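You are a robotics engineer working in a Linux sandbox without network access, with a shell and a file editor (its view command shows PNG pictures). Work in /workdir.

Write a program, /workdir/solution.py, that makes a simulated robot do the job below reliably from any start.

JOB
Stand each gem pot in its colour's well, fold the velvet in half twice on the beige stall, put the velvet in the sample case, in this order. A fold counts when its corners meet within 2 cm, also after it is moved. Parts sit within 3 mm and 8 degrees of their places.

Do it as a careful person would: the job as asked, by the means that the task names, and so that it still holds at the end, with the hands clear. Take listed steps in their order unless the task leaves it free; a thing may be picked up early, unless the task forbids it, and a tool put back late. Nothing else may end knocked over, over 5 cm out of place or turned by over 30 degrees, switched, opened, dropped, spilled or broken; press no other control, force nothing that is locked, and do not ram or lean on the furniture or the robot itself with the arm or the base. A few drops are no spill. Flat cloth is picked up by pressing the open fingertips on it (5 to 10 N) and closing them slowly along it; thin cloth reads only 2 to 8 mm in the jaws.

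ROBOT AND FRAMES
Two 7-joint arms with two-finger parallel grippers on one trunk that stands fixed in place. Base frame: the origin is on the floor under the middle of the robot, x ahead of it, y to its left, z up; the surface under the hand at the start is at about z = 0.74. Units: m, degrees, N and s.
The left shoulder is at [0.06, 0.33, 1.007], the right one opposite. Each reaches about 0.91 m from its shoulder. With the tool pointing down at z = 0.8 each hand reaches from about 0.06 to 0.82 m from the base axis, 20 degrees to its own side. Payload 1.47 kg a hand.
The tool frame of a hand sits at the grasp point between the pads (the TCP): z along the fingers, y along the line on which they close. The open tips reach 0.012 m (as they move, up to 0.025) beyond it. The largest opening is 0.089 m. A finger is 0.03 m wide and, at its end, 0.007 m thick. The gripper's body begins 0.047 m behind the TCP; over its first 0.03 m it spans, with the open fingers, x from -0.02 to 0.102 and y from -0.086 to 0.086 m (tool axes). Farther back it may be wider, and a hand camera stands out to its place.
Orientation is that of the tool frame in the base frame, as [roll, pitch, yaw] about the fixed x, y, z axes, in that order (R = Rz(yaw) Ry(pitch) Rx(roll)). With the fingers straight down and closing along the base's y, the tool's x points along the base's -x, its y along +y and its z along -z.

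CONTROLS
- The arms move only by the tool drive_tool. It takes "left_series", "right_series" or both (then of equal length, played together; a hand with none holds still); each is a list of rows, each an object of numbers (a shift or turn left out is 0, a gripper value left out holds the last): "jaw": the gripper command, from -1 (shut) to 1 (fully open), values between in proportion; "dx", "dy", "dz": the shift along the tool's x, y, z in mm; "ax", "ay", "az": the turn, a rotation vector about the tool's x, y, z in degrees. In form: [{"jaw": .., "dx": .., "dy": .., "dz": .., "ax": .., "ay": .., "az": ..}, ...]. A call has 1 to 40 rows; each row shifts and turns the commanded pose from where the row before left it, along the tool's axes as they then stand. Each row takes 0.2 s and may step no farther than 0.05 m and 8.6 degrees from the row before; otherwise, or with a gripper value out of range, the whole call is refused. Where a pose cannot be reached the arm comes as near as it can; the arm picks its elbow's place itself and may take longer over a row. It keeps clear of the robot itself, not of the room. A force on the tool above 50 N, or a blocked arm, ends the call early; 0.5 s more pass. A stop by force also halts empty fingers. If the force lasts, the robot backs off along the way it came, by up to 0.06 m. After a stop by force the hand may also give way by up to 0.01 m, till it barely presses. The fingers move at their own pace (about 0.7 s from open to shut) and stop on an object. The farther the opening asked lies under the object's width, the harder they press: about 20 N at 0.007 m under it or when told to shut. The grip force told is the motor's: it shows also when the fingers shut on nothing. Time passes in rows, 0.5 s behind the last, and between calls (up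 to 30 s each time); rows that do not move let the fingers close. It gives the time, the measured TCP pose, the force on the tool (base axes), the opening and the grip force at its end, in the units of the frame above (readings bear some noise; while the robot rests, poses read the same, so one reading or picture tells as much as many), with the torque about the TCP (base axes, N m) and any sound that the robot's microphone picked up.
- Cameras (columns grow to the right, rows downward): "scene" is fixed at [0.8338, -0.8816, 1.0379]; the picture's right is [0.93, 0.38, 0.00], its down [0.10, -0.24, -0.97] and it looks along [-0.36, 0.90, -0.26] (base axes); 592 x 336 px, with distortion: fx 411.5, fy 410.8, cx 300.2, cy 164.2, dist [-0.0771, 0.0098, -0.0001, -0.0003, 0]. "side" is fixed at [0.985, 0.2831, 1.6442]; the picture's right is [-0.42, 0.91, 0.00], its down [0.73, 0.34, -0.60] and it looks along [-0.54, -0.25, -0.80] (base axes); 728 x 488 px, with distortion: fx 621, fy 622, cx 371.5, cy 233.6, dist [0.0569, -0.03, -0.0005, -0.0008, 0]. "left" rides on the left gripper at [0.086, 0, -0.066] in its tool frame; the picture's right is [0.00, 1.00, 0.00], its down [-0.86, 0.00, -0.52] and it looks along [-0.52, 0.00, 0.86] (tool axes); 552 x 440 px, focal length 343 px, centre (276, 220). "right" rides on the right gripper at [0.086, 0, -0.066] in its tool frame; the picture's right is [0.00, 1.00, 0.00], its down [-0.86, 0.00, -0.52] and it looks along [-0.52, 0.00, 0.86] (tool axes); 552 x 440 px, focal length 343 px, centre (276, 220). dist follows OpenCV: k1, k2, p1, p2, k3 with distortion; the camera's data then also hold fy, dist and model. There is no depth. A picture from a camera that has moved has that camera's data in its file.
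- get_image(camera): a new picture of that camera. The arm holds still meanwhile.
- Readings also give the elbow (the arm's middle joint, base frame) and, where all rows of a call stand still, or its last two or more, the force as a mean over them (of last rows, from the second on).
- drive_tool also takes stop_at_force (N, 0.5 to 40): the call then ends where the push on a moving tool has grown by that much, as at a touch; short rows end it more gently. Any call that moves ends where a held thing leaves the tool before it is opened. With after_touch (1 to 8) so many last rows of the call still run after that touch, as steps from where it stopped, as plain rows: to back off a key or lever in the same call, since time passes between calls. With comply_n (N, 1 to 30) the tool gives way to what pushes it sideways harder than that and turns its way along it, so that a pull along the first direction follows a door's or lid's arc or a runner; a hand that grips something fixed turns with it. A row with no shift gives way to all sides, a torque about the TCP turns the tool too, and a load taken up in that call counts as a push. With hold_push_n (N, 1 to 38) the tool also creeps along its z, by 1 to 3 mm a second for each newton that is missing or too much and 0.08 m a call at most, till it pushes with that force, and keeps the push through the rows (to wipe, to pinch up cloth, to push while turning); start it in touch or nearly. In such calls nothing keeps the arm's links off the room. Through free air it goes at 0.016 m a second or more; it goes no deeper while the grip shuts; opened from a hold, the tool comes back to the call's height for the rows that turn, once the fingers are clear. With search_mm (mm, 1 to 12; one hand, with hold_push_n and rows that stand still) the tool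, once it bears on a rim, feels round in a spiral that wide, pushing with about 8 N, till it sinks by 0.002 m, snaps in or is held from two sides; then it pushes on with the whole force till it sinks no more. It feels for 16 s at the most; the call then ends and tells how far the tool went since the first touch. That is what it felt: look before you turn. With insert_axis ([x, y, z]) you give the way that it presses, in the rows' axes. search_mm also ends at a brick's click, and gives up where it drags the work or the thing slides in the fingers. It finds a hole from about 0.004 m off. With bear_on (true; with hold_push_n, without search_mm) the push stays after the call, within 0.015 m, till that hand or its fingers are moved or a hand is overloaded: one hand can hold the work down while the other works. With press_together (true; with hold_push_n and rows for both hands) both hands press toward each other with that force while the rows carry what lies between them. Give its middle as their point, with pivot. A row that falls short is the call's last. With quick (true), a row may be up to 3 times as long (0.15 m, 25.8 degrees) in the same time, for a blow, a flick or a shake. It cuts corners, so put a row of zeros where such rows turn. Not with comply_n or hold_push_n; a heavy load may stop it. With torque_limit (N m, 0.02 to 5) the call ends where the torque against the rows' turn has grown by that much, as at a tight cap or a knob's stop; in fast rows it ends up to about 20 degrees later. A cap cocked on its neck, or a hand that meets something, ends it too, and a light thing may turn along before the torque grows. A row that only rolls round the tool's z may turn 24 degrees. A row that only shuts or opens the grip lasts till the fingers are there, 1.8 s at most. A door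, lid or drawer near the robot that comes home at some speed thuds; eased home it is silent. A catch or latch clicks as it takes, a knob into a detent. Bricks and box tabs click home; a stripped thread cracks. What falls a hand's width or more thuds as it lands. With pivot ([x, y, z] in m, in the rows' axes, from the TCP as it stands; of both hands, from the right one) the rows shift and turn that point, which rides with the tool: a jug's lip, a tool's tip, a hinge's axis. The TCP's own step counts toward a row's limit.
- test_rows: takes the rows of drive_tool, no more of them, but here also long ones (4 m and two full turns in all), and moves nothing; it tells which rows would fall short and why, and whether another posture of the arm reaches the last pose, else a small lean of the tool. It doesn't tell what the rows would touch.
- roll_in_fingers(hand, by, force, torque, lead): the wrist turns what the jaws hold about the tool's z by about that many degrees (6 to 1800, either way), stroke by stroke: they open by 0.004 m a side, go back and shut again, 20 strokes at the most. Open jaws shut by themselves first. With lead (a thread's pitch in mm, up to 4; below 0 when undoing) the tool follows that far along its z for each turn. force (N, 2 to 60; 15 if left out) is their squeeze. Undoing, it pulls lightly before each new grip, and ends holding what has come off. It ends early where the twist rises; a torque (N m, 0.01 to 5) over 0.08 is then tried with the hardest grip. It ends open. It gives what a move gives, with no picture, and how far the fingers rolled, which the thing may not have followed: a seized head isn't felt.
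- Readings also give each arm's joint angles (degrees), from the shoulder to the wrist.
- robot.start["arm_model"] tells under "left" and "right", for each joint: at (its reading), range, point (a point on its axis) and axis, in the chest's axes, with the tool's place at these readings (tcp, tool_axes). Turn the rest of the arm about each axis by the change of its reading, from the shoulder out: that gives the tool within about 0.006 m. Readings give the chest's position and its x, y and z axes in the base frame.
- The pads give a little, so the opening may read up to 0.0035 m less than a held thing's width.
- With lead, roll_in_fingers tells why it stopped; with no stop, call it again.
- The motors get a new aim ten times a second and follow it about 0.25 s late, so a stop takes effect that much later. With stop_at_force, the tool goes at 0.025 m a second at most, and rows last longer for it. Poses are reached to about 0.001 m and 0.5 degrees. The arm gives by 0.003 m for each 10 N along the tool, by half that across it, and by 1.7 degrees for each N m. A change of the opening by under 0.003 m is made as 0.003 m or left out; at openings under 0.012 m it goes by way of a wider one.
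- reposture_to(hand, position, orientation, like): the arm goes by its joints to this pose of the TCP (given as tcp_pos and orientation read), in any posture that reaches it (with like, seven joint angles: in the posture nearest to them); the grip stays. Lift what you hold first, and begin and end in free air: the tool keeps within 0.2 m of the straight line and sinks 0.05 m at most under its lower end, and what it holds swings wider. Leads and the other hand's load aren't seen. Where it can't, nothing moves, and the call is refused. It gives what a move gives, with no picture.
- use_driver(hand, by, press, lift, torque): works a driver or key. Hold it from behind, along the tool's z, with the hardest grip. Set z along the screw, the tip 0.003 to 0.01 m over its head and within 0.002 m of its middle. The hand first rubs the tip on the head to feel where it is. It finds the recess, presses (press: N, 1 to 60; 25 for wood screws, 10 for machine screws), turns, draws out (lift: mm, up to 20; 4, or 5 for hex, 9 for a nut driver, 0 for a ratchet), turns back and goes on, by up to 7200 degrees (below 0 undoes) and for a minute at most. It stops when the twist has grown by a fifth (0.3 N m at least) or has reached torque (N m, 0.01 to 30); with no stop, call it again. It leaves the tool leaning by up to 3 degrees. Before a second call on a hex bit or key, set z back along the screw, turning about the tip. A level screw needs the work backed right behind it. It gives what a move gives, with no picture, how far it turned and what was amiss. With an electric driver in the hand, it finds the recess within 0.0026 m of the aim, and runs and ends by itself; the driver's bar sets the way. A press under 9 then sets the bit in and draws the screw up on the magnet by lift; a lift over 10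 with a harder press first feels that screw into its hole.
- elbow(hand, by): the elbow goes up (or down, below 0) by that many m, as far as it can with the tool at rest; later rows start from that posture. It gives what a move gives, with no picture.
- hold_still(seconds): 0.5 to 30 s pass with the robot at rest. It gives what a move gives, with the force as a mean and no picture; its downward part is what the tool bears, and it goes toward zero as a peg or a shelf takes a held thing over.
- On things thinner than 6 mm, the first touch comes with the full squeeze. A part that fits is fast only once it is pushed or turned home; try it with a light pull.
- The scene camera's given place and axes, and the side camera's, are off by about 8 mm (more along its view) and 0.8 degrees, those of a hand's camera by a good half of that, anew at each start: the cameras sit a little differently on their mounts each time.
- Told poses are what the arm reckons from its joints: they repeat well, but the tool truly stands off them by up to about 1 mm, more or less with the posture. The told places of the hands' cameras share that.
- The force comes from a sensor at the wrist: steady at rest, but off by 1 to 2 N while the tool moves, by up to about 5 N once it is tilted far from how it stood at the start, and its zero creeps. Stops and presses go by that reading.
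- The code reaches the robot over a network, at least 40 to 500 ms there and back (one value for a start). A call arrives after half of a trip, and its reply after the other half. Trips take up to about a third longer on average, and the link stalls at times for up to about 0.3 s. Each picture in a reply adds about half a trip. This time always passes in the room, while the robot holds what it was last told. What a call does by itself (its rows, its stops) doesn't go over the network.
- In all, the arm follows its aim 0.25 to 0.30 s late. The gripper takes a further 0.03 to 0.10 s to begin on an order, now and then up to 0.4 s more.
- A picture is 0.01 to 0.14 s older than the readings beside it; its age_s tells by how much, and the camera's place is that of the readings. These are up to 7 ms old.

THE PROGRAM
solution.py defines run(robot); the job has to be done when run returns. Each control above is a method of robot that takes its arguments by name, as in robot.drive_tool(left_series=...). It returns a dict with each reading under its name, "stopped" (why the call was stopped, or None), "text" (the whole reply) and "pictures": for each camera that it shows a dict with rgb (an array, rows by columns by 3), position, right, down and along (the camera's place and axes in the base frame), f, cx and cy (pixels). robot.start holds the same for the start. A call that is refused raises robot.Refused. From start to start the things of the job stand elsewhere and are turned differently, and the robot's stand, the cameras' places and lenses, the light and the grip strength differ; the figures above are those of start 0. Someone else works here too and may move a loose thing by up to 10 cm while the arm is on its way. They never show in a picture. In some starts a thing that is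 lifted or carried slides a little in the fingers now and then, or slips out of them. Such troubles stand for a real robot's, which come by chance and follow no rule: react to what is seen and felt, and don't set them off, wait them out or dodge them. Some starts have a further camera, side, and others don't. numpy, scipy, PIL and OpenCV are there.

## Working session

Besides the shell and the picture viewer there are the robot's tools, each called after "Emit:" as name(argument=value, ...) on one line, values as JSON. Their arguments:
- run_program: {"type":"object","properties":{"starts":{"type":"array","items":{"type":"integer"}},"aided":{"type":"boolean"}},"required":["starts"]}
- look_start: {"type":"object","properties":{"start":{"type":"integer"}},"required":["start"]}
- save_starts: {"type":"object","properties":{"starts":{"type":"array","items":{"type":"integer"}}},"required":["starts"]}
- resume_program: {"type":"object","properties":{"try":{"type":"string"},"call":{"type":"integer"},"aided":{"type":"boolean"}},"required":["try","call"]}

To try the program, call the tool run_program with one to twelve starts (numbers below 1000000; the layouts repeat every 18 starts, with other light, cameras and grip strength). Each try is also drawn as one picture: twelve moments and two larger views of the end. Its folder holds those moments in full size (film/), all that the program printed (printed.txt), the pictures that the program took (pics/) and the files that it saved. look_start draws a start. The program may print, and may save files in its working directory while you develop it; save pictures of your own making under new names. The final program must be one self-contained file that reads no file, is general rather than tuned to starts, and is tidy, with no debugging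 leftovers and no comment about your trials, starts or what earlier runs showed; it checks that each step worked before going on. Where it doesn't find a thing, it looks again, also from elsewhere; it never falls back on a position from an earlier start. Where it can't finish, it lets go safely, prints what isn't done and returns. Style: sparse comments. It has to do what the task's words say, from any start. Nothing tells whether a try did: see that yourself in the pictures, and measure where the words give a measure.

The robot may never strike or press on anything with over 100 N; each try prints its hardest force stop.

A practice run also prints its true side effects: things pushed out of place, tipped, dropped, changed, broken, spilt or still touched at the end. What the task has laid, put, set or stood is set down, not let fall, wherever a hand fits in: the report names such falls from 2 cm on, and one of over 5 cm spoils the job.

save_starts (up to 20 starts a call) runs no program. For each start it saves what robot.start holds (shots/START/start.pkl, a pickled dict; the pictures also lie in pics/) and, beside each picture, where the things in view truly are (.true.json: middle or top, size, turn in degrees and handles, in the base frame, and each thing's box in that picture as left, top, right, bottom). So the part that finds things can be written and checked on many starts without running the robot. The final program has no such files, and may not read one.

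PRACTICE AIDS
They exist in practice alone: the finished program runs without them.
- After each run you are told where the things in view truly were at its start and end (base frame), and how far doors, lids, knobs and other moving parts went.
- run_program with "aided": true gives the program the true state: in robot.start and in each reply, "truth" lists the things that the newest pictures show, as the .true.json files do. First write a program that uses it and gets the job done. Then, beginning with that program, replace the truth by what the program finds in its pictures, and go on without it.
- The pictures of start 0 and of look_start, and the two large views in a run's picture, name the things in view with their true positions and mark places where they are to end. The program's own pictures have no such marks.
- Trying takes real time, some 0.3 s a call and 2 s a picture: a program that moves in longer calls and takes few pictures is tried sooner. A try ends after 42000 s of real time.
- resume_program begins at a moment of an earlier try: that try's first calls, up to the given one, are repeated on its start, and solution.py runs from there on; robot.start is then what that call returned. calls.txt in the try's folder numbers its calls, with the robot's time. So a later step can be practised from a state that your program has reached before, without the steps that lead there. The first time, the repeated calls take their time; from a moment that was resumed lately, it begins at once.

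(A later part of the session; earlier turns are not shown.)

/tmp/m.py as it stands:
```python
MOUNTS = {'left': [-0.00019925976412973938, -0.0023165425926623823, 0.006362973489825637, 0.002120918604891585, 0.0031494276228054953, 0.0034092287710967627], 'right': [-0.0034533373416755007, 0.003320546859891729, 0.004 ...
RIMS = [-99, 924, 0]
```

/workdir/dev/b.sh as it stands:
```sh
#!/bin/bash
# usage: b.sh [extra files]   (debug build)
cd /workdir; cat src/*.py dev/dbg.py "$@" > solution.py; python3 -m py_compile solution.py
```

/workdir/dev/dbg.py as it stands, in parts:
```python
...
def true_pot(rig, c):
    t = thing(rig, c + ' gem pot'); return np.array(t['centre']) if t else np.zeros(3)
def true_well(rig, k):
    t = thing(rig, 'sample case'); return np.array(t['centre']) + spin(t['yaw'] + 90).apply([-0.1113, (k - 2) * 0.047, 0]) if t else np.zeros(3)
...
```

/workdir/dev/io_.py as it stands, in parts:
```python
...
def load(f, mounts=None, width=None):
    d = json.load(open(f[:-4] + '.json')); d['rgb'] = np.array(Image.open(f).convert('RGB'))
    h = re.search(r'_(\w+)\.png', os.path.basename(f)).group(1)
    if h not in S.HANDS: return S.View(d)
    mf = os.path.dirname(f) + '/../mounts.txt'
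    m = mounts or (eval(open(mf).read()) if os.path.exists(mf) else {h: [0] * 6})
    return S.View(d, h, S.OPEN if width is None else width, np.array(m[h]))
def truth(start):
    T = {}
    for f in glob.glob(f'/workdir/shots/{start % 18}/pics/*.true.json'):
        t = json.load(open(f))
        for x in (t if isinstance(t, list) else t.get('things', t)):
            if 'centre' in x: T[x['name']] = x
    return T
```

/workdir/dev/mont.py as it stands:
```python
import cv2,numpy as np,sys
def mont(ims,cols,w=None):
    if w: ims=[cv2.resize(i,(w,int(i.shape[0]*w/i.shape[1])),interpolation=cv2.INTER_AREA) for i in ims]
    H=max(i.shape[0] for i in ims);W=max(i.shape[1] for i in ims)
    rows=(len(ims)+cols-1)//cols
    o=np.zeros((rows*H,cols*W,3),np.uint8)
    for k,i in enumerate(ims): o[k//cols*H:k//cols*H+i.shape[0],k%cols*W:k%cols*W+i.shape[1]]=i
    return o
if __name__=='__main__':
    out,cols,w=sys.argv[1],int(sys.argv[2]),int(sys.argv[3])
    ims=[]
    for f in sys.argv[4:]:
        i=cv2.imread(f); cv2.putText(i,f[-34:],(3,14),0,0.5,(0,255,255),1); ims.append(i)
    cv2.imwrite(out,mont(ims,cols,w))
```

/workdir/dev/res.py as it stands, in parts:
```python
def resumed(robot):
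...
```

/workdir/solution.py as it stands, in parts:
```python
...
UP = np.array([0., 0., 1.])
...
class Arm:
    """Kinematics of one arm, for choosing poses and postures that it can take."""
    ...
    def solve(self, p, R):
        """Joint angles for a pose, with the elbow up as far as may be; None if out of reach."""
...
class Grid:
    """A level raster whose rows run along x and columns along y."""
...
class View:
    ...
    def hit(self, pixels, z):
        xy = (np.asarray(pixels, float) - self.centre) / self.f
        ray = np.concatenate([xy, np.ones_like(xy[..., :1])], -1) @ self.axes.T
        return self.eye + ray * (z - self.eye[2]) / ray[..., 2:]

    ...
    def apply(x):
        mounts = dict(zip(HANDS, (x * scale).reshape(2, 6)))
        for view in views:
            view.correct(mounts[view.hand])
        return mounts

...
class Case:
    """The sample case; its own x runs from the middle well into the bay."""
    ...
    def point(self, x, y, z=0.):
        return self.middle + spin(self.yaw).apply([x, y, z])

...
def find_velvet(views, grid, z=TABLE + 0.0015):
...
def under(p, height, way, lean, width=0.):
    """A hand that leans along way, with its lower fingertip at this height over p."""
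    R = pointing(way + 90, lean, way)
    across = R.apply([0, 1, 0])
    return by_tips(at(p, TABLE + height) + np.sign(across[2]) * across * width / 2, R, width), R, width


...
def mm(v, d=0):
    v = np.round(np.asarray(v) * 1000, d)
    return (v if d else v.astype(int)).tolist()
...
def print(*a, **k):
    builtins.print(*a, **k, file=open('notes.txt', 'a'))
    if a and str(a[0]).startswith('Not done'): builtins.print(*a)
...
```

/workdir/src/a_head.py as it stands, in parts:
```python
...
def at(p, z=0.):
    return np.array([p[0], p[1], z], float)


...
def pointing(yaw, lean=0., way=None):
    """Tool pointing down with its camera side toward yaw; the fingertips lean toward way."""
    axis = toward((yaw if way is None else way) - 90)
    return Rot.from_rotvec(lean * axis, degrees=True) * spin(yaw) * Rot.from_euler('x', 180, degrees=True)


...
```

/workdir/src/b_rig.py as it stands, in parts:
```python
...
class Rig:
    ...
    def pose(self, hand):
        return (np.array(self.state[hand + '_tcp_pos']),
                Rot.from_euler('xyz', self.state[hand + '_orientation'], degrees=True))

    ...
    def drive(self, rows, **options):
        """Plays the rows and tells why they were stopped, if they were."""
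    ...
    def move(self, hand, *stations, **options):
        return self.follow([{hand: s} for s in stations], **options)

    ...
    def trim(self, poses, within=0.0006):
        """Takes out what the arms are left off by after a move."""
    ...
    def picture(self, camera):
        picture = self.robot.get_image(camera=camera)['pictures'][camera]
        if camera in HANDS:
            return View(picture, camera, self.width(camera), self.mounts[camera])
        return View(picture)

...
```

```bash
cd /workdir && cat dev/dbg.py dev/last.sh dev/rb.sh dev/res.py
```

```text
def mm(v, d=0):
    v = np.round(np.asarray(v) * 1000, d)
    return (v if d else v.astype(int)).tolist()
SEEN = {}
def thing(rig, name, key='centre'):
    for s in (rig.robot.start, rig.state):
        for t in s.get('truth', []):
            if key in t and (s is rig.state or t['name'] not in SEEN): SEEN[t['name']] = t
    return SEEN.get(name)
def true_pot(rig, c):
    t = thing(rig, c + ' gem pot'); return np.array(t['centre']) if t else np.zeros(3)
def true_well(rig, k):
    t = thing(rig, 'sample case'); return np.array(t['centre']) + spin(t['yaw'] + 90).apply([-0.1113, (k - 2) * 0.047, 0]) if t else np.zeros(3)
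def in_hand(rig, c, tag):
    t = thing(rig, c + ' gem pot'); p, R = rig.pose('right')
    print('  ', tag, t and (mm(R.inv().apply(t['centre'] - p)), t['tilt']), rig.width('right'), end='')
def tr(rig, tag=''):
    t = thing(rig, 'velvet')
    if not t: return
    c = np.array(t['own_corners']); d = lambda i, j: mm(np.linalg.norm(c[i] - c[j]))
    sp = max(d(i, j) for i, j in itertools.combinations(range(4), 2))
    if tag is not None: print('  T', tag, str(mm(c - [0, 0, .74])).replace(' ', ''), mm(t['top_z'] - .74), t['lies_open'], 'spread %d' % sp if sp < 100 else '')
    return c
def rel(rig, tag, d, line):
    c = tr(rig, None)
    if c is None: return
    sp = max(np.linalg.norm(c[i] - c[j]) for i, j in itertools.combinations(range(4), 2)); f = lambda x: str(mm(x)).replace(' ', '')
    if sp < 0.2: c = c - c.mean(0); print(' |', tag, 's' + f(c @ -d), 't' + f(c @ toward(line)), 'SP', mm(sp), end='')
    else: e = c[[3, 2]] - c[:2]; print(' |', tag, 'o' + f(e @ -d), 'l' + f(e @ toward(line)), end='')
    if tag == 'free': print(' top', mm(thing(rig, 'velvet')['top_z'] - .74))
class Quick:
    """calibrates on the spot, for cloth-only tests"""
    def __init__(s, rig):
        s.rig = rig; c = tr(rig, None).mean(0); views = [View(rig.robot.start['pictures'][h], h) for h in HANDS]
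        for hand, t in (('left', c + [0, .25, 0]), ('right', c + [0, -.3, 0])):
            for a in ((0, 0, 0.21), (90 * SIDE[hand], 15, 0.36)): views += rig.look(hand, t, *a)
        k = Case(true_well(rig, 2), 0)
        rig.mounts, sup = fit_mounts(views, c, lambda p: k.clearance(p) < 0.03)
        open('mounts.txt', 'w').write(repr({h: m.tolist() for h, m in rig.mounts.items()}))
def variant(robot, **options):
    rng = np.random.default_rng(int(robot.start['pictures']['scene']['rgb'].sum()))
    v = {k: o[rng.integers(len(o))] for k, o in options.items()}; print(v); return v
def fold_one(rig, V, way, rot, lean=30):
    A, B, C, D = tr(rig, None); mid = at((A + C) / 2); line = heading(A - B)
    for h, (p, R) in pair(mid, 0.12, line, 0.13).items(): rig.travel(h, p, R)
    o = V.measure(mid, line, 0.13)
    l, r = (o.border(np.mean(o.side(a), 0), a) for a in (line, line + 180)); line = heading(l - r); half = gap(l, r) / 2 - 0.016
    V.pinch(opened(pair((l + r) / 2, 0, line, half, width=0.04), 0.04))
    c = np.array([0.54 if way < 0 else 0.42, 0.17, 0]); end = 95
    V.lay((l + r) / 2, line, c, end, half, 0, way, lean)
    o = V.measure(c, end, 0.13)
    rig.park('right')
    c2 = np.array([0.50, 0.12, 0])
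    V.slide('left', o.middle, end - 90, c2, 90 * rot)
    for h, (p, R) in pair(c2, 0.12, end, 0.09).items(): rig.travel(h, p, R)
    return c2, end

import builtins
def print(*a, **k):
    builtins.print(*a, **k, file=open('notes.txt', 'a'))
    if a and str(a[0]).startswith('Not done'): builtins.print(*a)
def pot_error(rig, c, pot, snapped, share):
    t = thing(rig, c + ' gem pot')
    print('  fit', c, mm(pot.middle), 'tilt', round(pot.tilt), 'to', round(heading(pot.axis)), 'share', round(share, 2), *(['| err', mm(pot.middle - t['centre']), mm(snapped.middle - t['centre']), 'true tilt', t['tilt'], 'yaw', t['yaw']] if t else []))
#!/bin/bash
cd /workdir; date +%T; r=$(ls -d runs/* | tail -1); cat $r/notes.txt; cat $r/printed.txt | tail -5; python3 dev/mont.py /tmp/m.png ${2:-4} ${3:-420} $(ls $r/pics/*.png | tail -${1:-8})
#!/bin/bash
# usage: rb.sh run_dir files
cd /workdir; r=$1; shift
(echo -n "MOUNTS = "; cat runs/$r/mounts.txt; echo; echo -n "RIMS = "; grep -m1 '^rims' runs/$r/notes.txt | grep -o '\[.*\]') > /tmp/m.py
dev/b.sh /tmp/m.py dev/res.py "$@"

def resumed(robot):
    rig = Rig(robot); rig.mounts = {h: np.array(m) for h, m in MOUNTS.items()}
    stall = Stall.__new__(Stall); stall.rig = rig; stall.views = []
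    rig.state = {**rig.state, **robot.get_image(camera='scene')}
    stall.case = Case(true_well(rig, 2), thing(rig, 'sample case')['yaw'] + 90)
    stall.near, stall.end = Rim(stall.case.middle + (RIMS[0] / 1000, 0, 0), 180), Rim(stall.case.middle + (0, RIMS[1] / 1000, 0), 90)
    V = Velvet.__new__(Velvet); V.stall, V.rig, V.size, V.area, V.open_side = stall, rig, 0.319, 0.319 ** 2, 0
    return rig, stall, V
```

```bash
cd /workdir && ls runs/050_start11/pics | grep png | tail -20 | tr '\n' ' '; python3 dev/mont.py /tmp/m.png 4 420 $(ls runs/050_start11/pics/*.png | tail -12); grep -n "" runs/050_start11/log.txt | sed -n '95,135p'
```

```text
153_right.png 156_right.png 158_right.png 161_left.png 165_left.png 166_right.png 185_left.png 187_left.png 198_left.png 204_left.png 211_left.png 213_right.png 215_left.png 225_left.png 227_left.png 238_left.png 245_left.png 250_right.png 252_right.png 257_right.png 95:344.9 left 3 [458, 475, 870] [-0.3, -0.3, 0.4] 80 {}
96:348.2 left 2 [389, 437, 966] [-0.6, 0.3, -0.2] 89 {}
97:352.8 left 2 [454, 573, 903] [0.2, 0.2, -0.4] 60 {}
98:354.9 left 6 [454, 600, 796] [0.9, 0.1, -0.1] 60 {}
99:361.6 left 29 [454, 577, 781] [0.3, -0.7, 0.1] 60 {'stop_at_force': 10}
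100:365.7 left 16 [453, 598, 759] [0.0, -0.3, 0.7] 2 {}
101:373.4 left 32 [468, 292, 770] [-0.0, -0.7, -0.6] 2 {}
102:375.9 left 7 [469, 254, 794] [-0.7, 0.1, -0.6] 20 {}
103:377.1 left 2 [470, 254, 870] [-0.4, 0.3, -0.2] 20 {}
104:381.6 left 2 [409, 371, 902] [-0.3, -0.1, -0.1] 89 {}
105:392.1 left 6 [471, 361, 772] [-0.2, -0.1, 0.1] 80 {}
106:393.5 left 3 [472, 361, 759] [-0.0, 0.2, 0.2] 80 {}
107:395.6 left 6 [472, 361, 758] [0.9, -0.1, -0.5] 81 {'hold_push_n': 6}
108:399.7 left 16 [456, 514, 758] [1.7, -1.2, -0.1] 81 {'hold_push_n': 6}
109:401.1 left 4 [454, 515, 762] [-2.3, 1.0, -3.8] 79 {}
110:402.6 left 3 [452, 516, 870] [-1.1, 0.1, 0.2] 79 {}
111:405.8 left 2 [383, 514, 905] [-0.3, -0.2, 0.1] 89 {}
112:410.8 left 6 [456, 507, 772] [-0.4, 0.4, -0.3] 80 {}
113:412.4 left 3 [457, 507, 760] [0.2, 0.1, 0.7] 80 {}
114:415.0 left 6 [458, 507, 759] [1.2, 0.6, 0.5] 79 {'hold_push_n': 6}
115:417.0 left 6 [458, 507, 759] [0.1, 0.3, -0.1] 79 {'hold_push_n': 6}
116:418.3 left 2 [456, 516, 759] [0.8, -2.0, -0.1] 79 {'hold_push_n': 6}
117:419.9 left 4 [454, 517, 764] [-2.0, 0.9, -3.7] 81 {}
118:421.4 left 3 [454, 517, 871] [-0.1, 0.1, 0.6] 81 {}
119:424.5 left 2 [384, 516, 906] [-0.2, -0.1, -0.1] 89 {}
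120:428.9 left 2 [444, 574, 904] [-0.2, 0.3, -0.1] 60 {}
121:430.9 left 6 [444, 600, 796] [0.1, 0.3, -0.5] 60 {}
122:437.6 left 29 [444, 578, 781] [-0.4, -0.3, 0.4] 60 {'stop_at_force': 10}
123:441.7 left 16 [445, 598, 760] [0.5, -0.6, 1.8] 4 {}
124:451.1 left 40 [566, 501, 788] [-0.1, -0.1, -0.9] 3 {}
125:457.1 left 26 [568, 347, 789] [0.0, 0.1, -0.0] 3 {}
126:461.9 left 19 [579, -26, 798] [0.9, 0.2, -1.7] 3 {}
127:470.0 left 29 [572, -351, 782] [1.3, 0.5, -3.2] 3 {}
128:473.9 left 12 [574, -330, 863] [1.0, 0.4, -3.8] 35 {}
129:479.6 left 2 [360, 551, 990] [0.5, 0.6, 0.3] 89 {}
```

View /tmp/m.png

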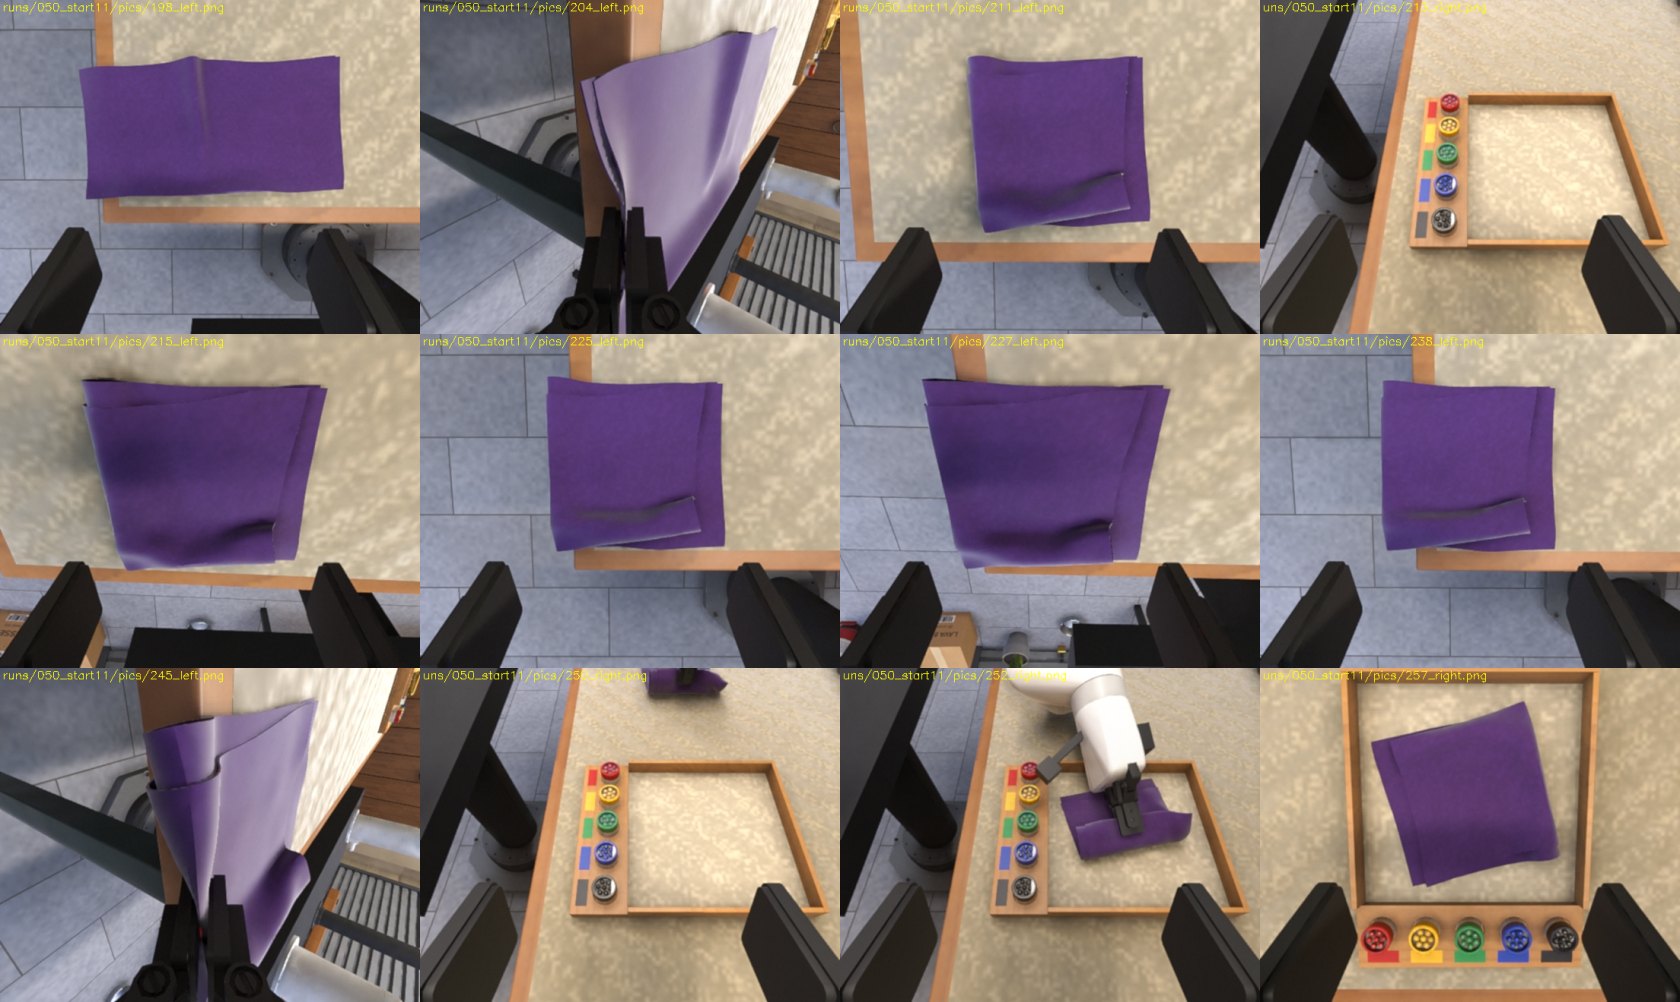

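```bash
cd /workdir && grep -H -o "true \[\[.*across [-0-9.]*" runs/*/notes.txt | sed 's/runs\///; s/\/notes.txt//' ; cat dev/notes.txt | head -40; cat dev/io_.py
```

```text
049_start0:true [[74, 24], [81, -299], [77, -307], [75, 16]] mov [69, 23] rest [80, -305] taken -89.3 across -88.2
049_start10:true [[65, 37], [60, -284], [57, -290], [68, 26]] mov [59, 28] rest [57, -298] taken -89.7 across -90.4
049_start11:true [[70, 24], [73, -299], [72, -304], [69, 18]] mov [72, 24] rest [71, -304] taken -90.4 across -90.1
049_start12:true [[72, 26], [72, -297], [70, -302], [71, 19]] mov [74, 23] rest [69, -302] taken -90.8 across -90.8
049_start17:true [[73, 22], [73, -300], [74, -304], [70, 19]] mov [73, 22] rest [73, -301] taken -90.1 across -90.0
049_start5:true [[74, 24], [76, -299], [75, -305], [73, 17]] mov [74, 21] rest [75, -305] taken -89.8 across -89.7
050_start0:true [[76, 25], [77, -299], [75, -305], [75, 18]] mov [71, 23] rest [78, -303] taken -88.9 across -88.9
050_start10:true [[71, 24], [70, -298], [70, -305], [71, 18]] mov [74, 23] rest [68, -306] taken -91.2 across -91.0
050_start11:true [[69, 21], [85, -290], [83, -295], [68, 16]] mov [68, 33] rest [83, -292] taken -87.3 across -87.2
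050_start16:true [[70, 25], [74, -297], [73, -303], [70, 19]] mov [69, 25] rest [74, -302] taken -90.1 across -89.0
050_start17:true [[73, 22], [73, -301], [73, -306], [71, 17]] mov [72, 21] rest [73, -306] taken -89.9 across -89.9
050_start3:true [[71, 22], [73, -300], [72, -306], [71, 16]] mov [68, 23] rest [70, -304] taken -90.1 across -89.6
050_start5:true [[71, 25], [74, -298], [73, -304], [72, 19]] mov [71, 24] rest [73, -304] taken -90.4 across -89.6
050_start7:true [[71, 26], [74, -297], [73, -303], [71, 20]] mov [73, 23] rest [71, -303] taken -90.6 across -90.3
   cand [586, -271, 768] 0.52 tilt 97 share 0.76
   cand [556, -115, 762] 0.97 tilt 11 share 0.85
   cand [505, -357, 762] 0.61 tilt 5 share 0.72
   cand [564, -301, 768] 0.61 tilt 88 share 0.76
   cand [672, -330, 762] 0.77 tilt 7 share 0.81
   cand [574, -151, 762] 0.58 tilt 88 share 0.71
   cand [596, -277, 762] 0.27 tilt 124 share 0.19
   cand [442, -466, 780] 0.6 tilt 88 share 0.73
   cand [597, -245, 768] 0.19 tilt 153 share 0.12
   cand [494, -110, 762] 0.58 tilt 92 share 0.68
   cand [567, -292, 762] 0.17 tilt 166 share 0.22
   cand [586, -163, 768] 0.21 tilt 93 share 0.0
   cand [558, -277, 768] 0.61 tilt 90 share 0.72
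   cand [401, -84, 762] 0.56 tilt 90 share 0.72
   cand [669, -88, 768] 0.25 tilt 179 share 0.37
   cand [612, -276, 768] 0.13 tilt 120 share 0.0
   cand [325, -99, 756] 0.71 tilt 4 share 0.75
   cand [420, -90, 762] 0.25 tilt 44 share 0.0
   cand [407, -216, 756] 0.38 tilt 104 share 0.16
   cand [327, -162, 756] 0.37 tilt 96 share 0.63
   cand [545, -83, 762] 0.6 tilt 88 share 0.71
   cand [407, -216, 756] 0.38 tilt 104 share 0.16
   cand [415, -89, 762] 0.25 tilt 89 share 0.0
   cand [215, -289, 798] 0.22 tilt 118 share 0.35
   cand [588, -76, 762] 0.85 tilt 13 share 0.65
   cand [246, -418, 780] 0.53 tilt 89 share 0.69
   cand [414, -88, 762] 0.25 tilt 94 share -0.03
   cand [418, -191, 762] 0.97 tilt 2 share 0.81
   cand [419, -128, 762] 0.72 tilt 6 share 0.88
   cand [344, -163, 762] 0.24 tilt 89 share 0.0
   cand [556, -97, 768] 0.13 tilt 91 share 0.0
   cand [370, -190, 762] 0.6 tilt 88 share 0.7
   cand [621, -124, 762] 0.84 tilt 5 share 0.8
   cand [605, -66, 774] 0.27 tilt 176 share 0.42
   cand [315, -337, 780] 0.58 tilt 89 share 0.79
   cand [381, -174, 768] 0.19 tilt 93 share -0.0
   cand [485, -274, 762] 0.32 tilt 119 share 0.62
   cand [346, -168, 768] 0.16 tilt 97 share 0.0
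   cand [512, -291, 786] 0.84 tilt 3 share 0.79
   cand [390, -124, 768] 0.28 tilt 178 share 0.41
import json, glob, os, re, sys, numpy as np
from PIL import Image
sys.path.insert(0, '/workdir')
import solution as S
def load(f, mounts=None, width=None):
    d = json.load(open(f[:-4] + '.json')); d['rgb'] = np.array(Image.open(f).convert('RGB'))
    h = re.search(r'_(\w+)\.png', os.path.basename(f)).group(1)
    if h not in S.HANDS: return S.View(d)
    mf = os.path.dirname(f) + '/../mounts.txt'
    m = mounts or (eval(open(mf).read()) if os.path.exists(mf) else {h: [0] * 6})
    return S.View(d, h, S.OPEN if width is None else width, np.array(m[h]))
def truth(start):
    T = {}
    for f in glob.glob(f'/workdir/shots/{start % 18}/pics/*.true.json'):
        t = json.load(open(f))
        for x in (t if isinstance(t, list) else t.get('things', t)):
            if 'centre' in x: T[x['name']] = x
    return T
```

```bash
cd /workdir && sed -n '85,96p' runs/050_start11/log.txt; echo; grep -n "hold_push_n': 6" runs/050_start*/log.txt | cut -c10-; cat runs/050_start11/printed.txt; tail -5 runs/050_start11/calls.txt; ls runs/050_start11/pics | tail -4
```

```text
311.4 right 8 [431, 14, 821] [-0.4, -0.7, -0.1] 40 {}
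312.8 right 2 [431, 15, 870] [0.3, -0.2, 0.5] 40 {}
318.4 right 2 [360, -550, 990] [-0.5, 0.2, 0.0] 89 {}
321.1 left 2 [405, 306, 870] [-0.8, 0.5, -0.4] 40 {}
326.8 left 2 [473, 170, 972] [-0.3, 0.1, 0.1] 89 {}
331.8 left 6 [543, 214, 772] [0.2, 0.1, -0.4] 80 {}
333.2 left 3 [542, 213, 759] [-0.5, -0.4, 0.1] 80 {}
335.3 left 6 [543, 213, 758] [0.4, -0.4, -1.3] 81 {'hold_push_n': 6}
341.7 left 28 [461, 474, 758] [0.3, -0.8, 0.7] 78 {'hold_push_n': 6}
343.4 left 4 [459, 476, 763] [-2.6, 1.2, -3.3] 80 {}
344.9 left 3 [458, 475, 870] [-0.3, -0.3, 0.4] 80 {}
348.2 left 2 [389, 437, 966] [-0.6, 0.3, -0.2] 89 {}

start0/log.txt:66:228.0 left 6 [592, 194, 757] [0.8, 0.1, -2.3] 81 {'hold_push_n': 6}
start0/log.txt:67:230.9 left 10 [525, 135, 756] [2.2, 0.4, -0.2] 81 {'hold_push_n': 6}
start0/log.txt:93:297.6 left 6 [543, 215, 757] [1.1, -0.2, -2.0] 81 {'hold_push_n': 6}
start0/log.txt:94:304.8 left 32 [509, 523, 757] [1.5, -1.6, 0.0] 81 {'hold_push_n': 6}
start0/log.txt:108:358.2 left 6 [515, 401, 758] [1.1, 0.2, -1.0] 81 {'hold_push_n': 6}
start0/log.txt:109:360.2 left 6 [515, 401, 758] [0.0, 0.2, 0.0] 81 {'hold_push_n': 6}
start0/log.txt:110:364.7 left 18 [501, 568, 758] [0.4, -1.3, -0.3] 82 {'hold_push_n': 6}
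start10/log.txt:110:313.7 left 6 [542, 216, 757] [1.3, -1.1, -1.8] 81 {'hold_push_n': 6}
start10/log.txt:111:322.6 left 40 [420, 589, 757] [1.0, -0.5, 0.0] 81 {'hold_push_n': 6}
start10/log.txt:112:324.2 left 4 [408, 627, 757] [0.4, 0.5, 0.2] 81 {'hold_push_n': 6}
start10/log.txt:126:377.1 left 6 [411, 504, 758] [0.7, 0.2, -0.5] 81 {'hold_push_n': 6}
start10/log.txt:127:381.5 left 18 [399, 670, 758] [0.2, -0.6, -0.3] 81 {'hold_push_n': 6}
start11/log.txt:92:335.3 left 6 [543, 213, 758] [0.4, -0.4, -1.3] 81 {'hold_push_n': 6}
start11/log.txt:93:341.7 left 28 [461, 474, 758] [0.3, -0.8, 0.7] 78 {'hold_push_n': 6}
start11/log.txt:107:395.6 left 6 [472, 361, 758] [0.9, -0.1, -0.5] 81 {'hold_push_n': 6}
start11/log.txt:108:399.7 left 16 [456, 514, 758] [1.7, -1.2, -0.1] 81 {'hold_push_n': 6}
start11/log.txt:114:415.0 left 6 [458, 507, 759] [1.2, 0.6, 0.5] 79 {'hold_push_n': 6}
start11/log.txt:115:417.0 left 6 [458, 507, 759] [0.1, 0.3, -0.1] 79 {'hold_push_n': 6}
start11/log.txt:116:418.3 left 2 [456, 516, 759] [0.8, -2.0, -0.1] 79 {'hold_push_n': 6}
start16/log.txt:70:225.9 left 6 [585, 193, 757] [1.2, -0.5, -2.3] 81 {'hold_push_n': 6}
start16/log.txt:71:228.7 left 10 [536, 123, 757] [1.7, 0.1, 0.3] 80 {'hold_push_n': 6}
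start16/log.txt:99:293.4 left 6 [544, 215, 757] [0.1, -0.2, -1.9] 80 {'hold_push_n': 6}
start16/log.txt:100:300.6 left 32 [511, 526, 757] [1.9, -0.2, -0.2] 81 {'hold_push_n': 6}
start16/log.txt:114:351.5 left 6 [517, 404, 758] [1.3, 0.3, -0.6] 81 {'hold_push_n': 6}
start16/log.txt:115:355.9 left 18 [502, 568, 758] [0.9, -1.4, -0.2] 81 {'hold_push_n': 6}
start17/log.txt:66:201.9 left 6 [570, 225, 756] [0.3, -0.9, -2.4] 81 {'hold_push_n': 6}
start17/log.txt:67:204.9 left 12 [581, 111, 756] [0.7, 1.3, -0.1] 81 {'hold_push_n': 6}
start17/log.txt:95:267.0 left 6 [544, 217, 757] [0.8, -0.1, -1.8] 81 {'hold_push_n': 6}
start17/log.txt:96:275.2 left 38 [456, 574, 757] [-0.6, -0.9, -0.2] 81 {'hold_push_n': 6}
start17/log.txt:110:322.7 left 6 [460, 450, 758] [0.6, 0.1, -0.8] 80 {'hold_push_n': 6}
start17/log.txt:111:327.0 left 18 [450, 616, 758] [1.5, -1.6, -0.1] 81 {'hold_push_n': 6}
start3/log.txt:83:261.1 left 6 [610, 182, 756] [0.9, -0.1, -3.4] 81 {'hold_push_n': 6}
start3/log.txt:84:263.9 left 10 [513, 171, 756] [2.0, -0.2, 0.2] 81 {'hold_push_n': 6}
start3/log.txt:114:337.6 left 6 [545, 215, 757] [1.3, -0.4, -1.9] 78 {'hold_push_n': 6}
start3/log.txt:115:344.9 left 32 [509, 525, 757] [0.2, -0.4, 0.1] 77 {'hold_push_n': 6}
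start3/log.txt:130:401.7 left 6 [513, 401, 757] [1.2, 0.2, -1.9] 80 {'hold_push_n': 6}
start3/log.txt:131:406.2 left 18 [501, 566, 757] [0.8, -1.4, 0.1] 80 {'hold_push_n': 6}
start5/log.txt:94:258.8 left 6 [542, 215, 757] [0.8, -0.3, -2.0] 80 {'hold_push_n': 6}
start5/log.txt:95:265.0 left 28 [360, 426, 757] [0.9, 0.8, -0.1] 81 {'hold_push_n': 6}
start5/log.txt:109:313.6 left 6 [362, 302, 758] [0.5, -0.2, -1.1] 81 {'hold_push_n': 6}
start5/log.txt:110:317.8 left 18 [349, 467, 758] [-0.2, -1.1, 0.0] 81 {'hold_push_n': 6}
start7/log.txt:80:245.5 left 6 [543, 215, 757] [0.8, -0.5, -2.2] 81 {'hold_push_n': 6}
start7/log.txt:81:252.6 left 32 [360, 476, 757] [1.8, 1.2, -0.1] 81 {'hold_push_n': 6}
start7/log.txt:95:301.9 left 6 [361, 352, 758] [0.5, 0.3, -1.0] 81 {'hold_push_n': 6}
start7/log.txt:96:306.2 left 18 [350, 517, 758] [0.6, -0.7, 0.0] 80 {'hold_push_n': 6}
213 478.0 s reposture_to
214 479.6 s drive_tool
215 483.3 s reposture_to
216 483.6 s get_image
217 486.0 s reposture_to
252_right.json
252_right.png
257_right.json
257_right.png
```

```bash
cd /workdir/dev && cat > t_len.py <<'E'
from io_ import *
for r in sorted(glob.glob('/workdir/runs/049*') + glob.glob('/workdir/runs/050*')):
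    out = []
    for f in sorted(glob.glob(r + '/pics/*_left.png'))[-11:]:
        v = load(f)
        if abs(v.told[1].as_matrix()[2, 0]) > 0.3: out.append('|'); continue
        o = S.find_velvet([v], S.Grid(v.hit(v.centre, .74), 0.32, 0.001))
        if o and o.whole and o.area < 0.07: out.append(str(S.mm(o.sides)).replace(' ', ''))
    print(r[-11:], *out)
E
python3 t_len.py
cat > t_tow.py <<'E'
from io_ import *
import pickle
from solution import *
for s in (0, 3, 16, 11, 5, 2, 12):
    st = pickle.load(open(f'/workdir/shots/{s}/start.pkl', 'rb'))
    arm = Arm(st['arm_model']['left'], np.array(st['chest position']))
    c = np.array(truth(s)['sample case']['centre']); case = Case(c + (-0.1113, 0, 0), 0)
    builtins.print(s, np.round(arm.shoulder, 3), np.round(case.middle, 3), np.round(np.degrees(arm.limits)).tolist() if s == 0 else '')
    for lean in (55, 63, 70, 76):
        row = []
        for turn, x, y in ((0, .128, -.018), (0, .123, -.005), (6, .128, -.005), (12, .133, -.01)):
            p, R, _ = under(case.point(x, y), 0.035, 90 + turn, -lean)
            q = arm.solve(p, R)
            row.append((round(float(np.linalg.norm(p - 0.25 * R.apply(UP) - arm.shoulder)), 3), None if q is None else int(q[3])))
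        builtins.print('   ', lean, row)
E
python3 t_tow.py
```

```text
/049_start0 [323,156,329,139] [319,156,319,140] | [157,163,154,171] [162,160,155,187] [160,163,152,165] |
049_start10 [156,181,167,202] [175,134,166,166] [143,190,166,177] [175,133,169,164] | [172,133,167,160] [176,155,167,167] [159,142,171,167] [142,176,173,170] [162,151,170,165] |
049_start11 [320,158,327,157] [320,158,314,154] | [157,157,160,171] [163,155,161,183] [161,156,159,165] |
049_start12 [319,155,325,156] [318,155,311,152] | [159,155,157,172] [162,154,159,180] [161,155,152,161] |
049_start17 [316,157,323,156] [316,158,312,154] | [153,156,159,168] [152,161,160,180] [156,158,152,161] |
/049_start5 [319,159,327,158] [318,159,316,154] | [156,157,161,173] [151,165,163,183] [156,159,156,163] |
/050_start0 [320,157,326,157] [320,156,316,154] | [152,166,156,169] [156,162,157,186] [153,167,154,166] |
050_start10 [322,157,328,156] [322,157,313,153] | [156,155,161,171] [149,168,159,185] [156,158,158,166] |
050_start11 [320,157,326,155] [315,156,304,155] | [163,156,161,168] [165,153,163,173] [166,155,164,168] [169,154,165,173] [168,155,161,164] |
050_start16 [320,158,327,151] [320,158,315,153] | [154,164,155,169] [157,159,158,181] [156,162,154,165] |
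050_start17 [322,158,328,156] [320,158,320,157] | [155,159,160,170] [150,168,164,185] [157,161,159,165] |
/050_start3 [319,157,327,155] [318,156,314,155] | [153,160,154,170] [156,155,160,180] [154,155,157,168] |
/050_start5 [321,159,327,155] [321,158,314,153] | [153,157,160,173] [153,166,161,182] [154,160,155,165] |
/050_start7 [320,157,325,156] [318,157,313,153] | [154,156,159,174] [148,163,162,182] [157,158,157,163] |
0 [0.06  0.33  1.007] [ 0.487 -0.305  0.   ] [[-175.0, 175.0], [-116.0, 118.0], [-175.0, 175.0], [-3.0, 181.0], [-175.0, 175.0], [-95.0, 178.0], [-175.0, 175.0]]
    55 [(0.704, None), (0.692, None), (0.679, 53), (0.67, 55)]
    63 [(0.697, None), (0.685, None), (0.67, None), (0.659, 60)]
    70 [(0.694, None), (0.683, None), (0.666, None), (0.655, None)]
    76 [(0.696, None), (0.685, None), (0.667, None), (0.655, None)]
3 [0.06  0.33  1.007] [ 0.487 -0.305  0.   ] 
    55 [(0.704, None), (0.693, None), (0.679, 53), (0.67, 55)]
    63 [(0.697, None), (0.685, None), (0.67, None), (0.659, 60)]
    70 [(0.695, None), (0.683, None), (0.667, None), (0.655, None)]
    76 [(0.696, None), (0.685, None), (0.667, None), (0.655, None)]
16 [0.06  0.33  1.007] [ 0.487 -0.305  0.   ] 
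    55 [(0.704, None), (0.693, None), (0.679, 53), (0.67, 55)]
    63 [(0.697, None), (0.685, None), (0.67, None), (0.659, 60)]
    70 [(0.694, None), (0.683, None), (0.666, None), (0.655, None)]
    76 [(0.696, None), (0.685, None), (0.667, None), (0.655, None)]
11 [0.06  0.33  1.007] [ 0.437 -0.355  0.   ] 
    55 [(0.699, None), (0.686, 49), (0.674, 53), (0.667, 54)]
    63 [(0.69, None), (0.678, None), (0.663, None), (0.655, 58)]
    70 [(0.687, None), (0.674, None), (0.659, None), (0.65, None)]
    76 [(0.687, None), (0.675, None), (0.66, None), (0.65, None)]
5 [0.06  0.33  1.007] [ 0.337 -0.405  0.   ] 
    55 [(0.669, 55), (0.656, 62), (0.646, 64), (0.642, 65)]
    63 [(0.658, 60), (0.645, 66), (0.633, 62), (0.629, 58)]
    70 [(0.654, None), (0.641, None), (0.628, None), (0.623, 46)]
    76 [(0.654, None), (0.641, None), (0.628, None), (0.622, 40)]
2 [0.06  0.33  1.007] [ 0.387 -0.305  0.   ] 
    55 [(0.629, 78), (0.616, 82), (0.604, 84), (0.597, 83)]
    63 [(0.62, 80), (0.608, 85), (0.594, None), (0.585, 63)]
    70 [(0.618, None), (0.606, None), (0.59, None), (0.581, None)]
    76 [(0.619, None), (0.607, None), (0.591, None), (0.581, None)]
12 [0.06  0.33  1.007] [ 0.287 -0.355  0.   ] 
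    55 [(0.599, 84), (0.586, 89), (0.576, 84), (0.573, 91)]
    63 [(0.589, None), (0.576, None), (0.565, 86), (0.56, 90)]
    70 [(0.585, None), (0.572, None), (0.56, None), (0.555, 87)]
    76 [(0.586, None), (0.573, None), (0.561, None), (0.555, 83)]
```

```bash
cd /workdir/dev && cat > t_tow.py <<'E'
from io_ import *
import pickle
from solution import *
for s in (0, 11):
    st = pickle.load(open(f'/workdir/shots/{s}/start.pkl', 'rb'))
    arm = Arm(st['arm_model']['left'], np.array(st['chest position']))
    c = np.array(truth(s)['sample case']['centre']); case = Case(c + (-0.1113, 0, 0), 0)
    arm.limits[6] = (-6, 6)
    for lean, turn, x, ye in ((57, 0, .123, -.005), (55, 4, .126, -.01), (50, 8, .128, -.012), (45, 10, .13, -.012), (65, 14, .14, -.018), (70, 25, .14, -.018)):
        builtins.print(s, lean, turn)
        for y, h, share, w in [(0.33, 0.035, 0, 0), (0.16, 0.06, 0.5, 0), (0.05, 0.06, 0.85, 0), (ye, 0.035, 1, 0), (ye, .035, 1, .035), (ye, .065, 1, .035), (ye + .028, .1, 1, .035)]:
            p, R, _ = under(case.point(x, y), h, 90 + share * turn, -share * lean, w)
            q = arm.solve(p, R)
            builtins.print('    ', round(float(np.linalg.norm(p - 0.25 * R.apply(UP) - arm.shoulder)), 3), None if q is None else q.astype(int).tolist(), end='')
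        builtins.print()
E
python3 t_tow.py; grep -n "left 29\|left 12\|left 3[0-9] " ../runs/050_start0/log.txt | tail -3
```

```text
0 57 0
     0.63 [28, 41, 0, 85, 0, 52, -150]     0.649 [34, 48, 0, 76, 34, 43, -168]     0.668 [39, 60, 0, 62, 62, 40, -184]     0.69 [41, 74, 0, 45, 72, 41, -188]     0.694 [41, 75, 0, 42, 69, 41, -185]     0.692 [41, 70, 0, 45, 68, 42, -183]     0.674 [40, 60, 0, 57, 70, 42, -187]
0 55 4
     0.633 [28, 41, 0, 84, 0, 53, -151]     0.65 [35, 48, 0, 76, 32, 42, -164]     0.664 [40, 59, 0, 63, 60, 37, -180]     0.686 [43, 73, 0, 46, 70, 36, -184]     0.691 [43, 74, 0, 42, 67, 36, -179]     0.689 [43, 70, 0, 45, 65, 37, -178]     0.671 [41, 60, 0, 57, 68, 38, -182]
0 50 8
     0.634 [28, 42, 0, 84, 0, 53, -151]     0.655 [35, 48, 0, 74, 28, 43, -158]     0.666 [41, 59, 0, 63, 52, 34, -170]     0.686 [44, 73, 0, 45, 60, 32, -172]     0.694 [44, 75, 0, 40, 56, 33, -166]     0.693 [44, 71, 0, 43, 54, 34, -165]     0.675 [43, 60, 0, 56, 58, 34, -170]
0 45 10
     0.636 [28, 42, 0, 83, 0, 53, -151]     0.663 [35, 50, 0, 72, 23, 45, -154]     0.675 [41, 60, 0, 60, 42, 35, -160]     0.694 [45, 74, 0, 42, 47, 33, -158]     0.704 None     0.703 None     0.686 [43, 62, 0, 52, 46, 35, -157]
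0 65 14
     0.645 [28, 44, 0, 80, 0, 55, -151]     0.64 [34, 48, 0, 78, 40, 37, -167]     0.637 [41, 58, 0, 68, 82, 29, -195]     0.662 [45, 73, 0, 48, 98, 28, -203]     0.666 [45, 73, 0, 47, 94, 27, -199]     0.662 [45, 69, 0, 50, 92, 27, -197]     0.642 [43, 59, 0, 62, 95, 29, -200]
0 70 25
     0.645 [28, 44, 0, 80, 0, 55, -151]     0.622 [35, 46, 0, 83, 46, 31, -168]     0.607 [43, 56, 0, 71, 104, 22, -208]     0.635 [47, 72, 0, 51, 128, 20, -225]     0.637 [48, 71, 0, 50, 124, 19, -222]     0.632 [48, 67, 0, 53, 122, 18, -219]     0.61 [46, 57, 0, 65, 123, 21, -221]
11 57 0
     0.615 [35, 38, 0, 90, 0, 50, -144]     0.637 [41, 46, 0, 80, 34, 38, -163]     0.659 [45, 59, 0, 64, 64, 35, -182]     0.684 [47, 74, 0, 46, 74, 35, -187]     0.689 [48, 74, 0, 42, 71, 36, -183]     0.686 [48, 70, 0, 45, 69, 36, -181]     0.666 [46, 59, 0, 59, 72, 37, -185]
11 55 4
     0.617 [35, 38, 0, 90, 0, 50, -144]     0.639 [41, 46, 0, 79, 32, 38, -159]     0.656 [46, 58, 0, 65, 61, 32, -177]     0.681 [49, 74, 0, 46, 71, 31, -181]     0.687 [49, 75, 0, 41, 67, 31, -176]     0.685 [49, 71, 0, 45, 65, 32, -174]     0.665 [48, 60, 0, 58, 69, 32, -179]
11 50 8
     0.619 [35, 39, 0, 89, 0, 51, -144]     0.645 [41, 47, 0, 78, 27, 39, -153]     0.66 [47, 58, 0, 64, 51, 29, -165]     0.684 [50, 74, 0, 44, 58, 27, -166]     0.692 [50, 76, 0, 38, 53, 29, -160]     0.691 [50, 72, 0, 42, 51, 30, -159]     0.671 [49, 60, 0, 57, 56, 29, -165]
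11 45 10
     0.62 [35, 39, 0, 89, 0, 51, -144]     0.653 [42, 48, 0, 75, 23, 41, -148]     0.671 [47, 59, 0, 62, 41, 31, -154]     0.693 [50, 75, 0, 40, 44, 29, -151]     0.703 None     0.703 None     0.683 [49, 62, 0, 52, 43, 31, -151]
11 65 14
     0.628 [34, 41, 0, 86, 0, 52, -145]     0.627 [41, 46, 0, 82, 41, 32, -163]     0.628 [47, 58, 0, 68, 86, 24, -194]     0.659 [51, 75, 0, 45, 100, 22, -202]     0.663 [51, 75, 0, 43, 96, 21, -197]     0.659 [51, 71, 0, 47, 94, 21, -195]     0.636 [50, 60, 0, 60, 98, 23, -201]
11 70 25
     0.628 [34, 41, 0, 86, 0, 52, -145]     0.609 [42, 44, 0, 86, 47, 26, -163]     0.601 [50, 57, 0, 69, 110, 16, -210]     0.636 [53, 75, 0, 44, 134, 14, -228]     0.639 [54, 75, 0, 43, 129, 12, -223]     0.634 [54, 71, 0, 46, 126, 12, -221]     0.609 [52, 59, 0, 60, 131, 15, -226]
116:384.1 left 29 [492, 627, 781] [0.5, -0.3, -0.3] 60 {'stop_at_force': 10}
121:416.5 left 30 [621, -304, 786] [2.6, -0.1, 2.2] 3 {}
122:420.2 left 12 [622, -281, 864] [1.1, 0.3, -1.3] 34 {}
```

```bash
cd /workdir && grep -n "stop_at_force': 3" runs/050_start3/log.txt | head -2; sed -n '20,45p' runs/050_start3/calls.txt | tr '\n' ';'; sed -n '4,16p' runs/050_start3/log.txt
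```

```text
13:75.6 right 23 [487, -258, 797] [-0.3, -0.1, 15.8] 30 {'stop_at_force': 3}
18:83.7 right 17 [486, -257, 797] [0.2, -0.1, 15.4] 30 {'stop_at_force': 3}
20 36.8 s get_image;21 46.6 s reposture_to;22 46.9 s get_image;23 49.4 s reposture_to;24 54.7 s reposture_to;25 56.0 s drive_tool;26 56.3 s get_image;27 60.2 s drive_tool;28 62.5 s drive_tool;29 66.2 s drive_tool;30 66.5 s get_image;31 68.4 s drive_tool;32 70.2 s drive_tool;33 71.3 s drive_tool;34 72.4 s drive_tool;35 75.6 s drive_tool;36 77.7 s drive_tool;37 79.2 s drive_tool;38 80.3 s drive_tool;39 81.4 s drive_tool;40 83.7 s drive_tool;41 85.8 s drive_tool;42 87.5 s drive_tool;43 89.8 s drive_tool;44 91.8 s drive_tool;45 93.4 s drive_tool;33.5 right 1 [635, -95, 869] [-0.7, -0.2, -0.7] 89 {}
56.0 right 2 [433, -117, 835] [-0.2, -0.2, -0.0] 70 {}
60.2 right 14 [433, -118, 780] [0.1, -0.3, -0.6] 46 {'stop_at_force': 8}
62.5 right 4 [433, -118, 780] [0.0, 0.0, 0.4] 30 {}
66.2 right 14 [486, -237, 827] [-0.8, 0.2, -0.1] 30 {}
68.4 right 3 [487, -258, 827] [-0.4, -0.1, 0.2] 30 {}
70.2 right 5 [487, -258, 807] [-0.4, -0.2, -0.2] 30 {}
71.3 right 1 [488, -257, 807] [0.5, 0.9, -0.2] 30 {}
72.4 right 1 [487, -258, 808] [-0.4, -0.4, 0.8] 30 {}
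75.6 right 23 [487, -258, 797] [-0.3, -0.1, 15.8] 30 {'stop_at_force': 3}
77.7 right 6 [487, -258, 797] [0.0, 0.0, 0.0] 30 {'hold_push_n': 4, 'insert_axis': [-1.232595164407831e-32, -1.2246467991473535e-16, 1.0000000000000002]}
79.2 right 3 [487, -258, 801] [0.5, -0.5, -1.3] 30 {}
80.3 right 1 [486, -257, 802] [-0.4, 0.1, -0.5] 30 {}
```

```bash
cd /workdir && cat > dev/r10.py <<'E'

def run(robot):
    rig, stall, V = resumed(robot); hand = 'right'
    rig.asked[hand] = 0.02
    p, R = rig.pose(hand); R = pointing(-90.4)
    rig.picture('right'); rig.state = robot.hold_still(seconds=0.5)
    print([k for k in rig.state if k.startswith('right') or 'mean' in k])
    off = at(true_pot(rig, 'yellow') - true_well(rig, 3))
    home = at(p - off, 0.7862); print(mm(off, 1))
    for _ in range(4):
        rig.drive({hand: [rig.row()] * 3}); print(rig.load(hand).tolist())
    for d in ((2, 0), (0, -2), (-2, 1), (0, 3.5), (-3.5, 0), (2.5, -2.5), (5, 0), (0, -5), (1.2, 0), (0, 1.2), (-1.2, 0), (0, -1.2)):
        h = home + at(d) / 1000
        rig.move(hand, (at(rig.aim[hand][0], h[2] + 0.017), R), *[(h + 0.017 * UP, R)] * 2, step=0.01)
        rig.trim({hand: (h + 0.017 * UP, R)}, 0.0003)
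        rig.drive({hand: [rig.row()] * 3}); idle = rig.load(hand)
        rig.move(hand, (h - 0.005 * UP, R), step=0.0012, stop_at_force=3)
        def say():
            f, m = rig.load(hand) - idle
            rim = np.cross(UP, m - np.cross(-0.0405 * UP, f))
            print('  z', mm(rig.pose(hand)[0] - home, 1), f.round(1).tolist(), 'rim*N', mm(rim)[:2], end='')
        print(d, end=''); say()
        for n in (6, 10):
            rig.drive({hand: [rig.row()] * n}, hold_push_n=5); say()
        print()
    print(rig.state['text'][:1500])
E
dev/rb.sh 050_start3 dev/r10.py
```

```text
(no output)
```

Emit:
resume_program(try="050_start3", call=34, aided=true)

```text
start 3: the program ran to its end; ended at 228 s after 88 calls; force stops 0; side effects: pot citrine is still touched; picture: runs/051_start3/film.png
truly, at the start (base frame, m): red gem pot middle [0.69, -0.01, 0.757], turned -22.0 degrees; yellow gem pot middle [0.434, -0.118, 0.757], turned -145.0 degrees; green gem pot middle [0.633, -0.008, 0.757], turned -17.0 degrees; blue gem pot middle [0.638, -0.117, 0.757], turned 22.0 degrees; black gem pot middle [0.579, -0.045, 0.757], turned 1.0 degrees; velvet middle [0.672, 0.196, 0.74], its own corners [[0.459, 0.299, 0.741], [0.568, -0.006, 0.741], [0.874, 0.097, 0.742], [0.765, 0.401, 0.741]], 100% lying open; beige stall top [0.735, 0.01, 0.74], turned -90.0 degrees; sample case top [0.63, -0.305, 0.746], turned -90.0 degrees; sample case middle [0.598, -0.305, 0.755], turned -90.0 degrees
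truly, at the end (base frame, m): red gem pot middle [0.69, -0.01, 0.757], turned -22.0 degrees; yellow gem pot middle [0.487, -0.259, 0.773], turned -145.0 degrees; green gem pot middle [0.633, -0.008, 0.757], turned -17.0 degrees; blue gem pot middle [0.638, -0.117, 0.757], turned 22.0 degrees; black gem pot middle [0.579, -0.045, 0.757], turned 1.0 degrees; velvet middle [0.672, 0.196, 0.74], its own corners [[0.459, 0.299, 0.741], [0.568, -0.006, 0.741], [0.874, 0.097, 0.742], [0.765, 0.401, 0.741]], 100% lying open; beige stall top [0.735, 0.01, 0.74], turned -90.0 degrees; sample case top [0.629, -0.305, 0.746], turned -90.0 degrees; sample case middle [0.597, -0.305, 0.755], turned -90.0 degrees
```

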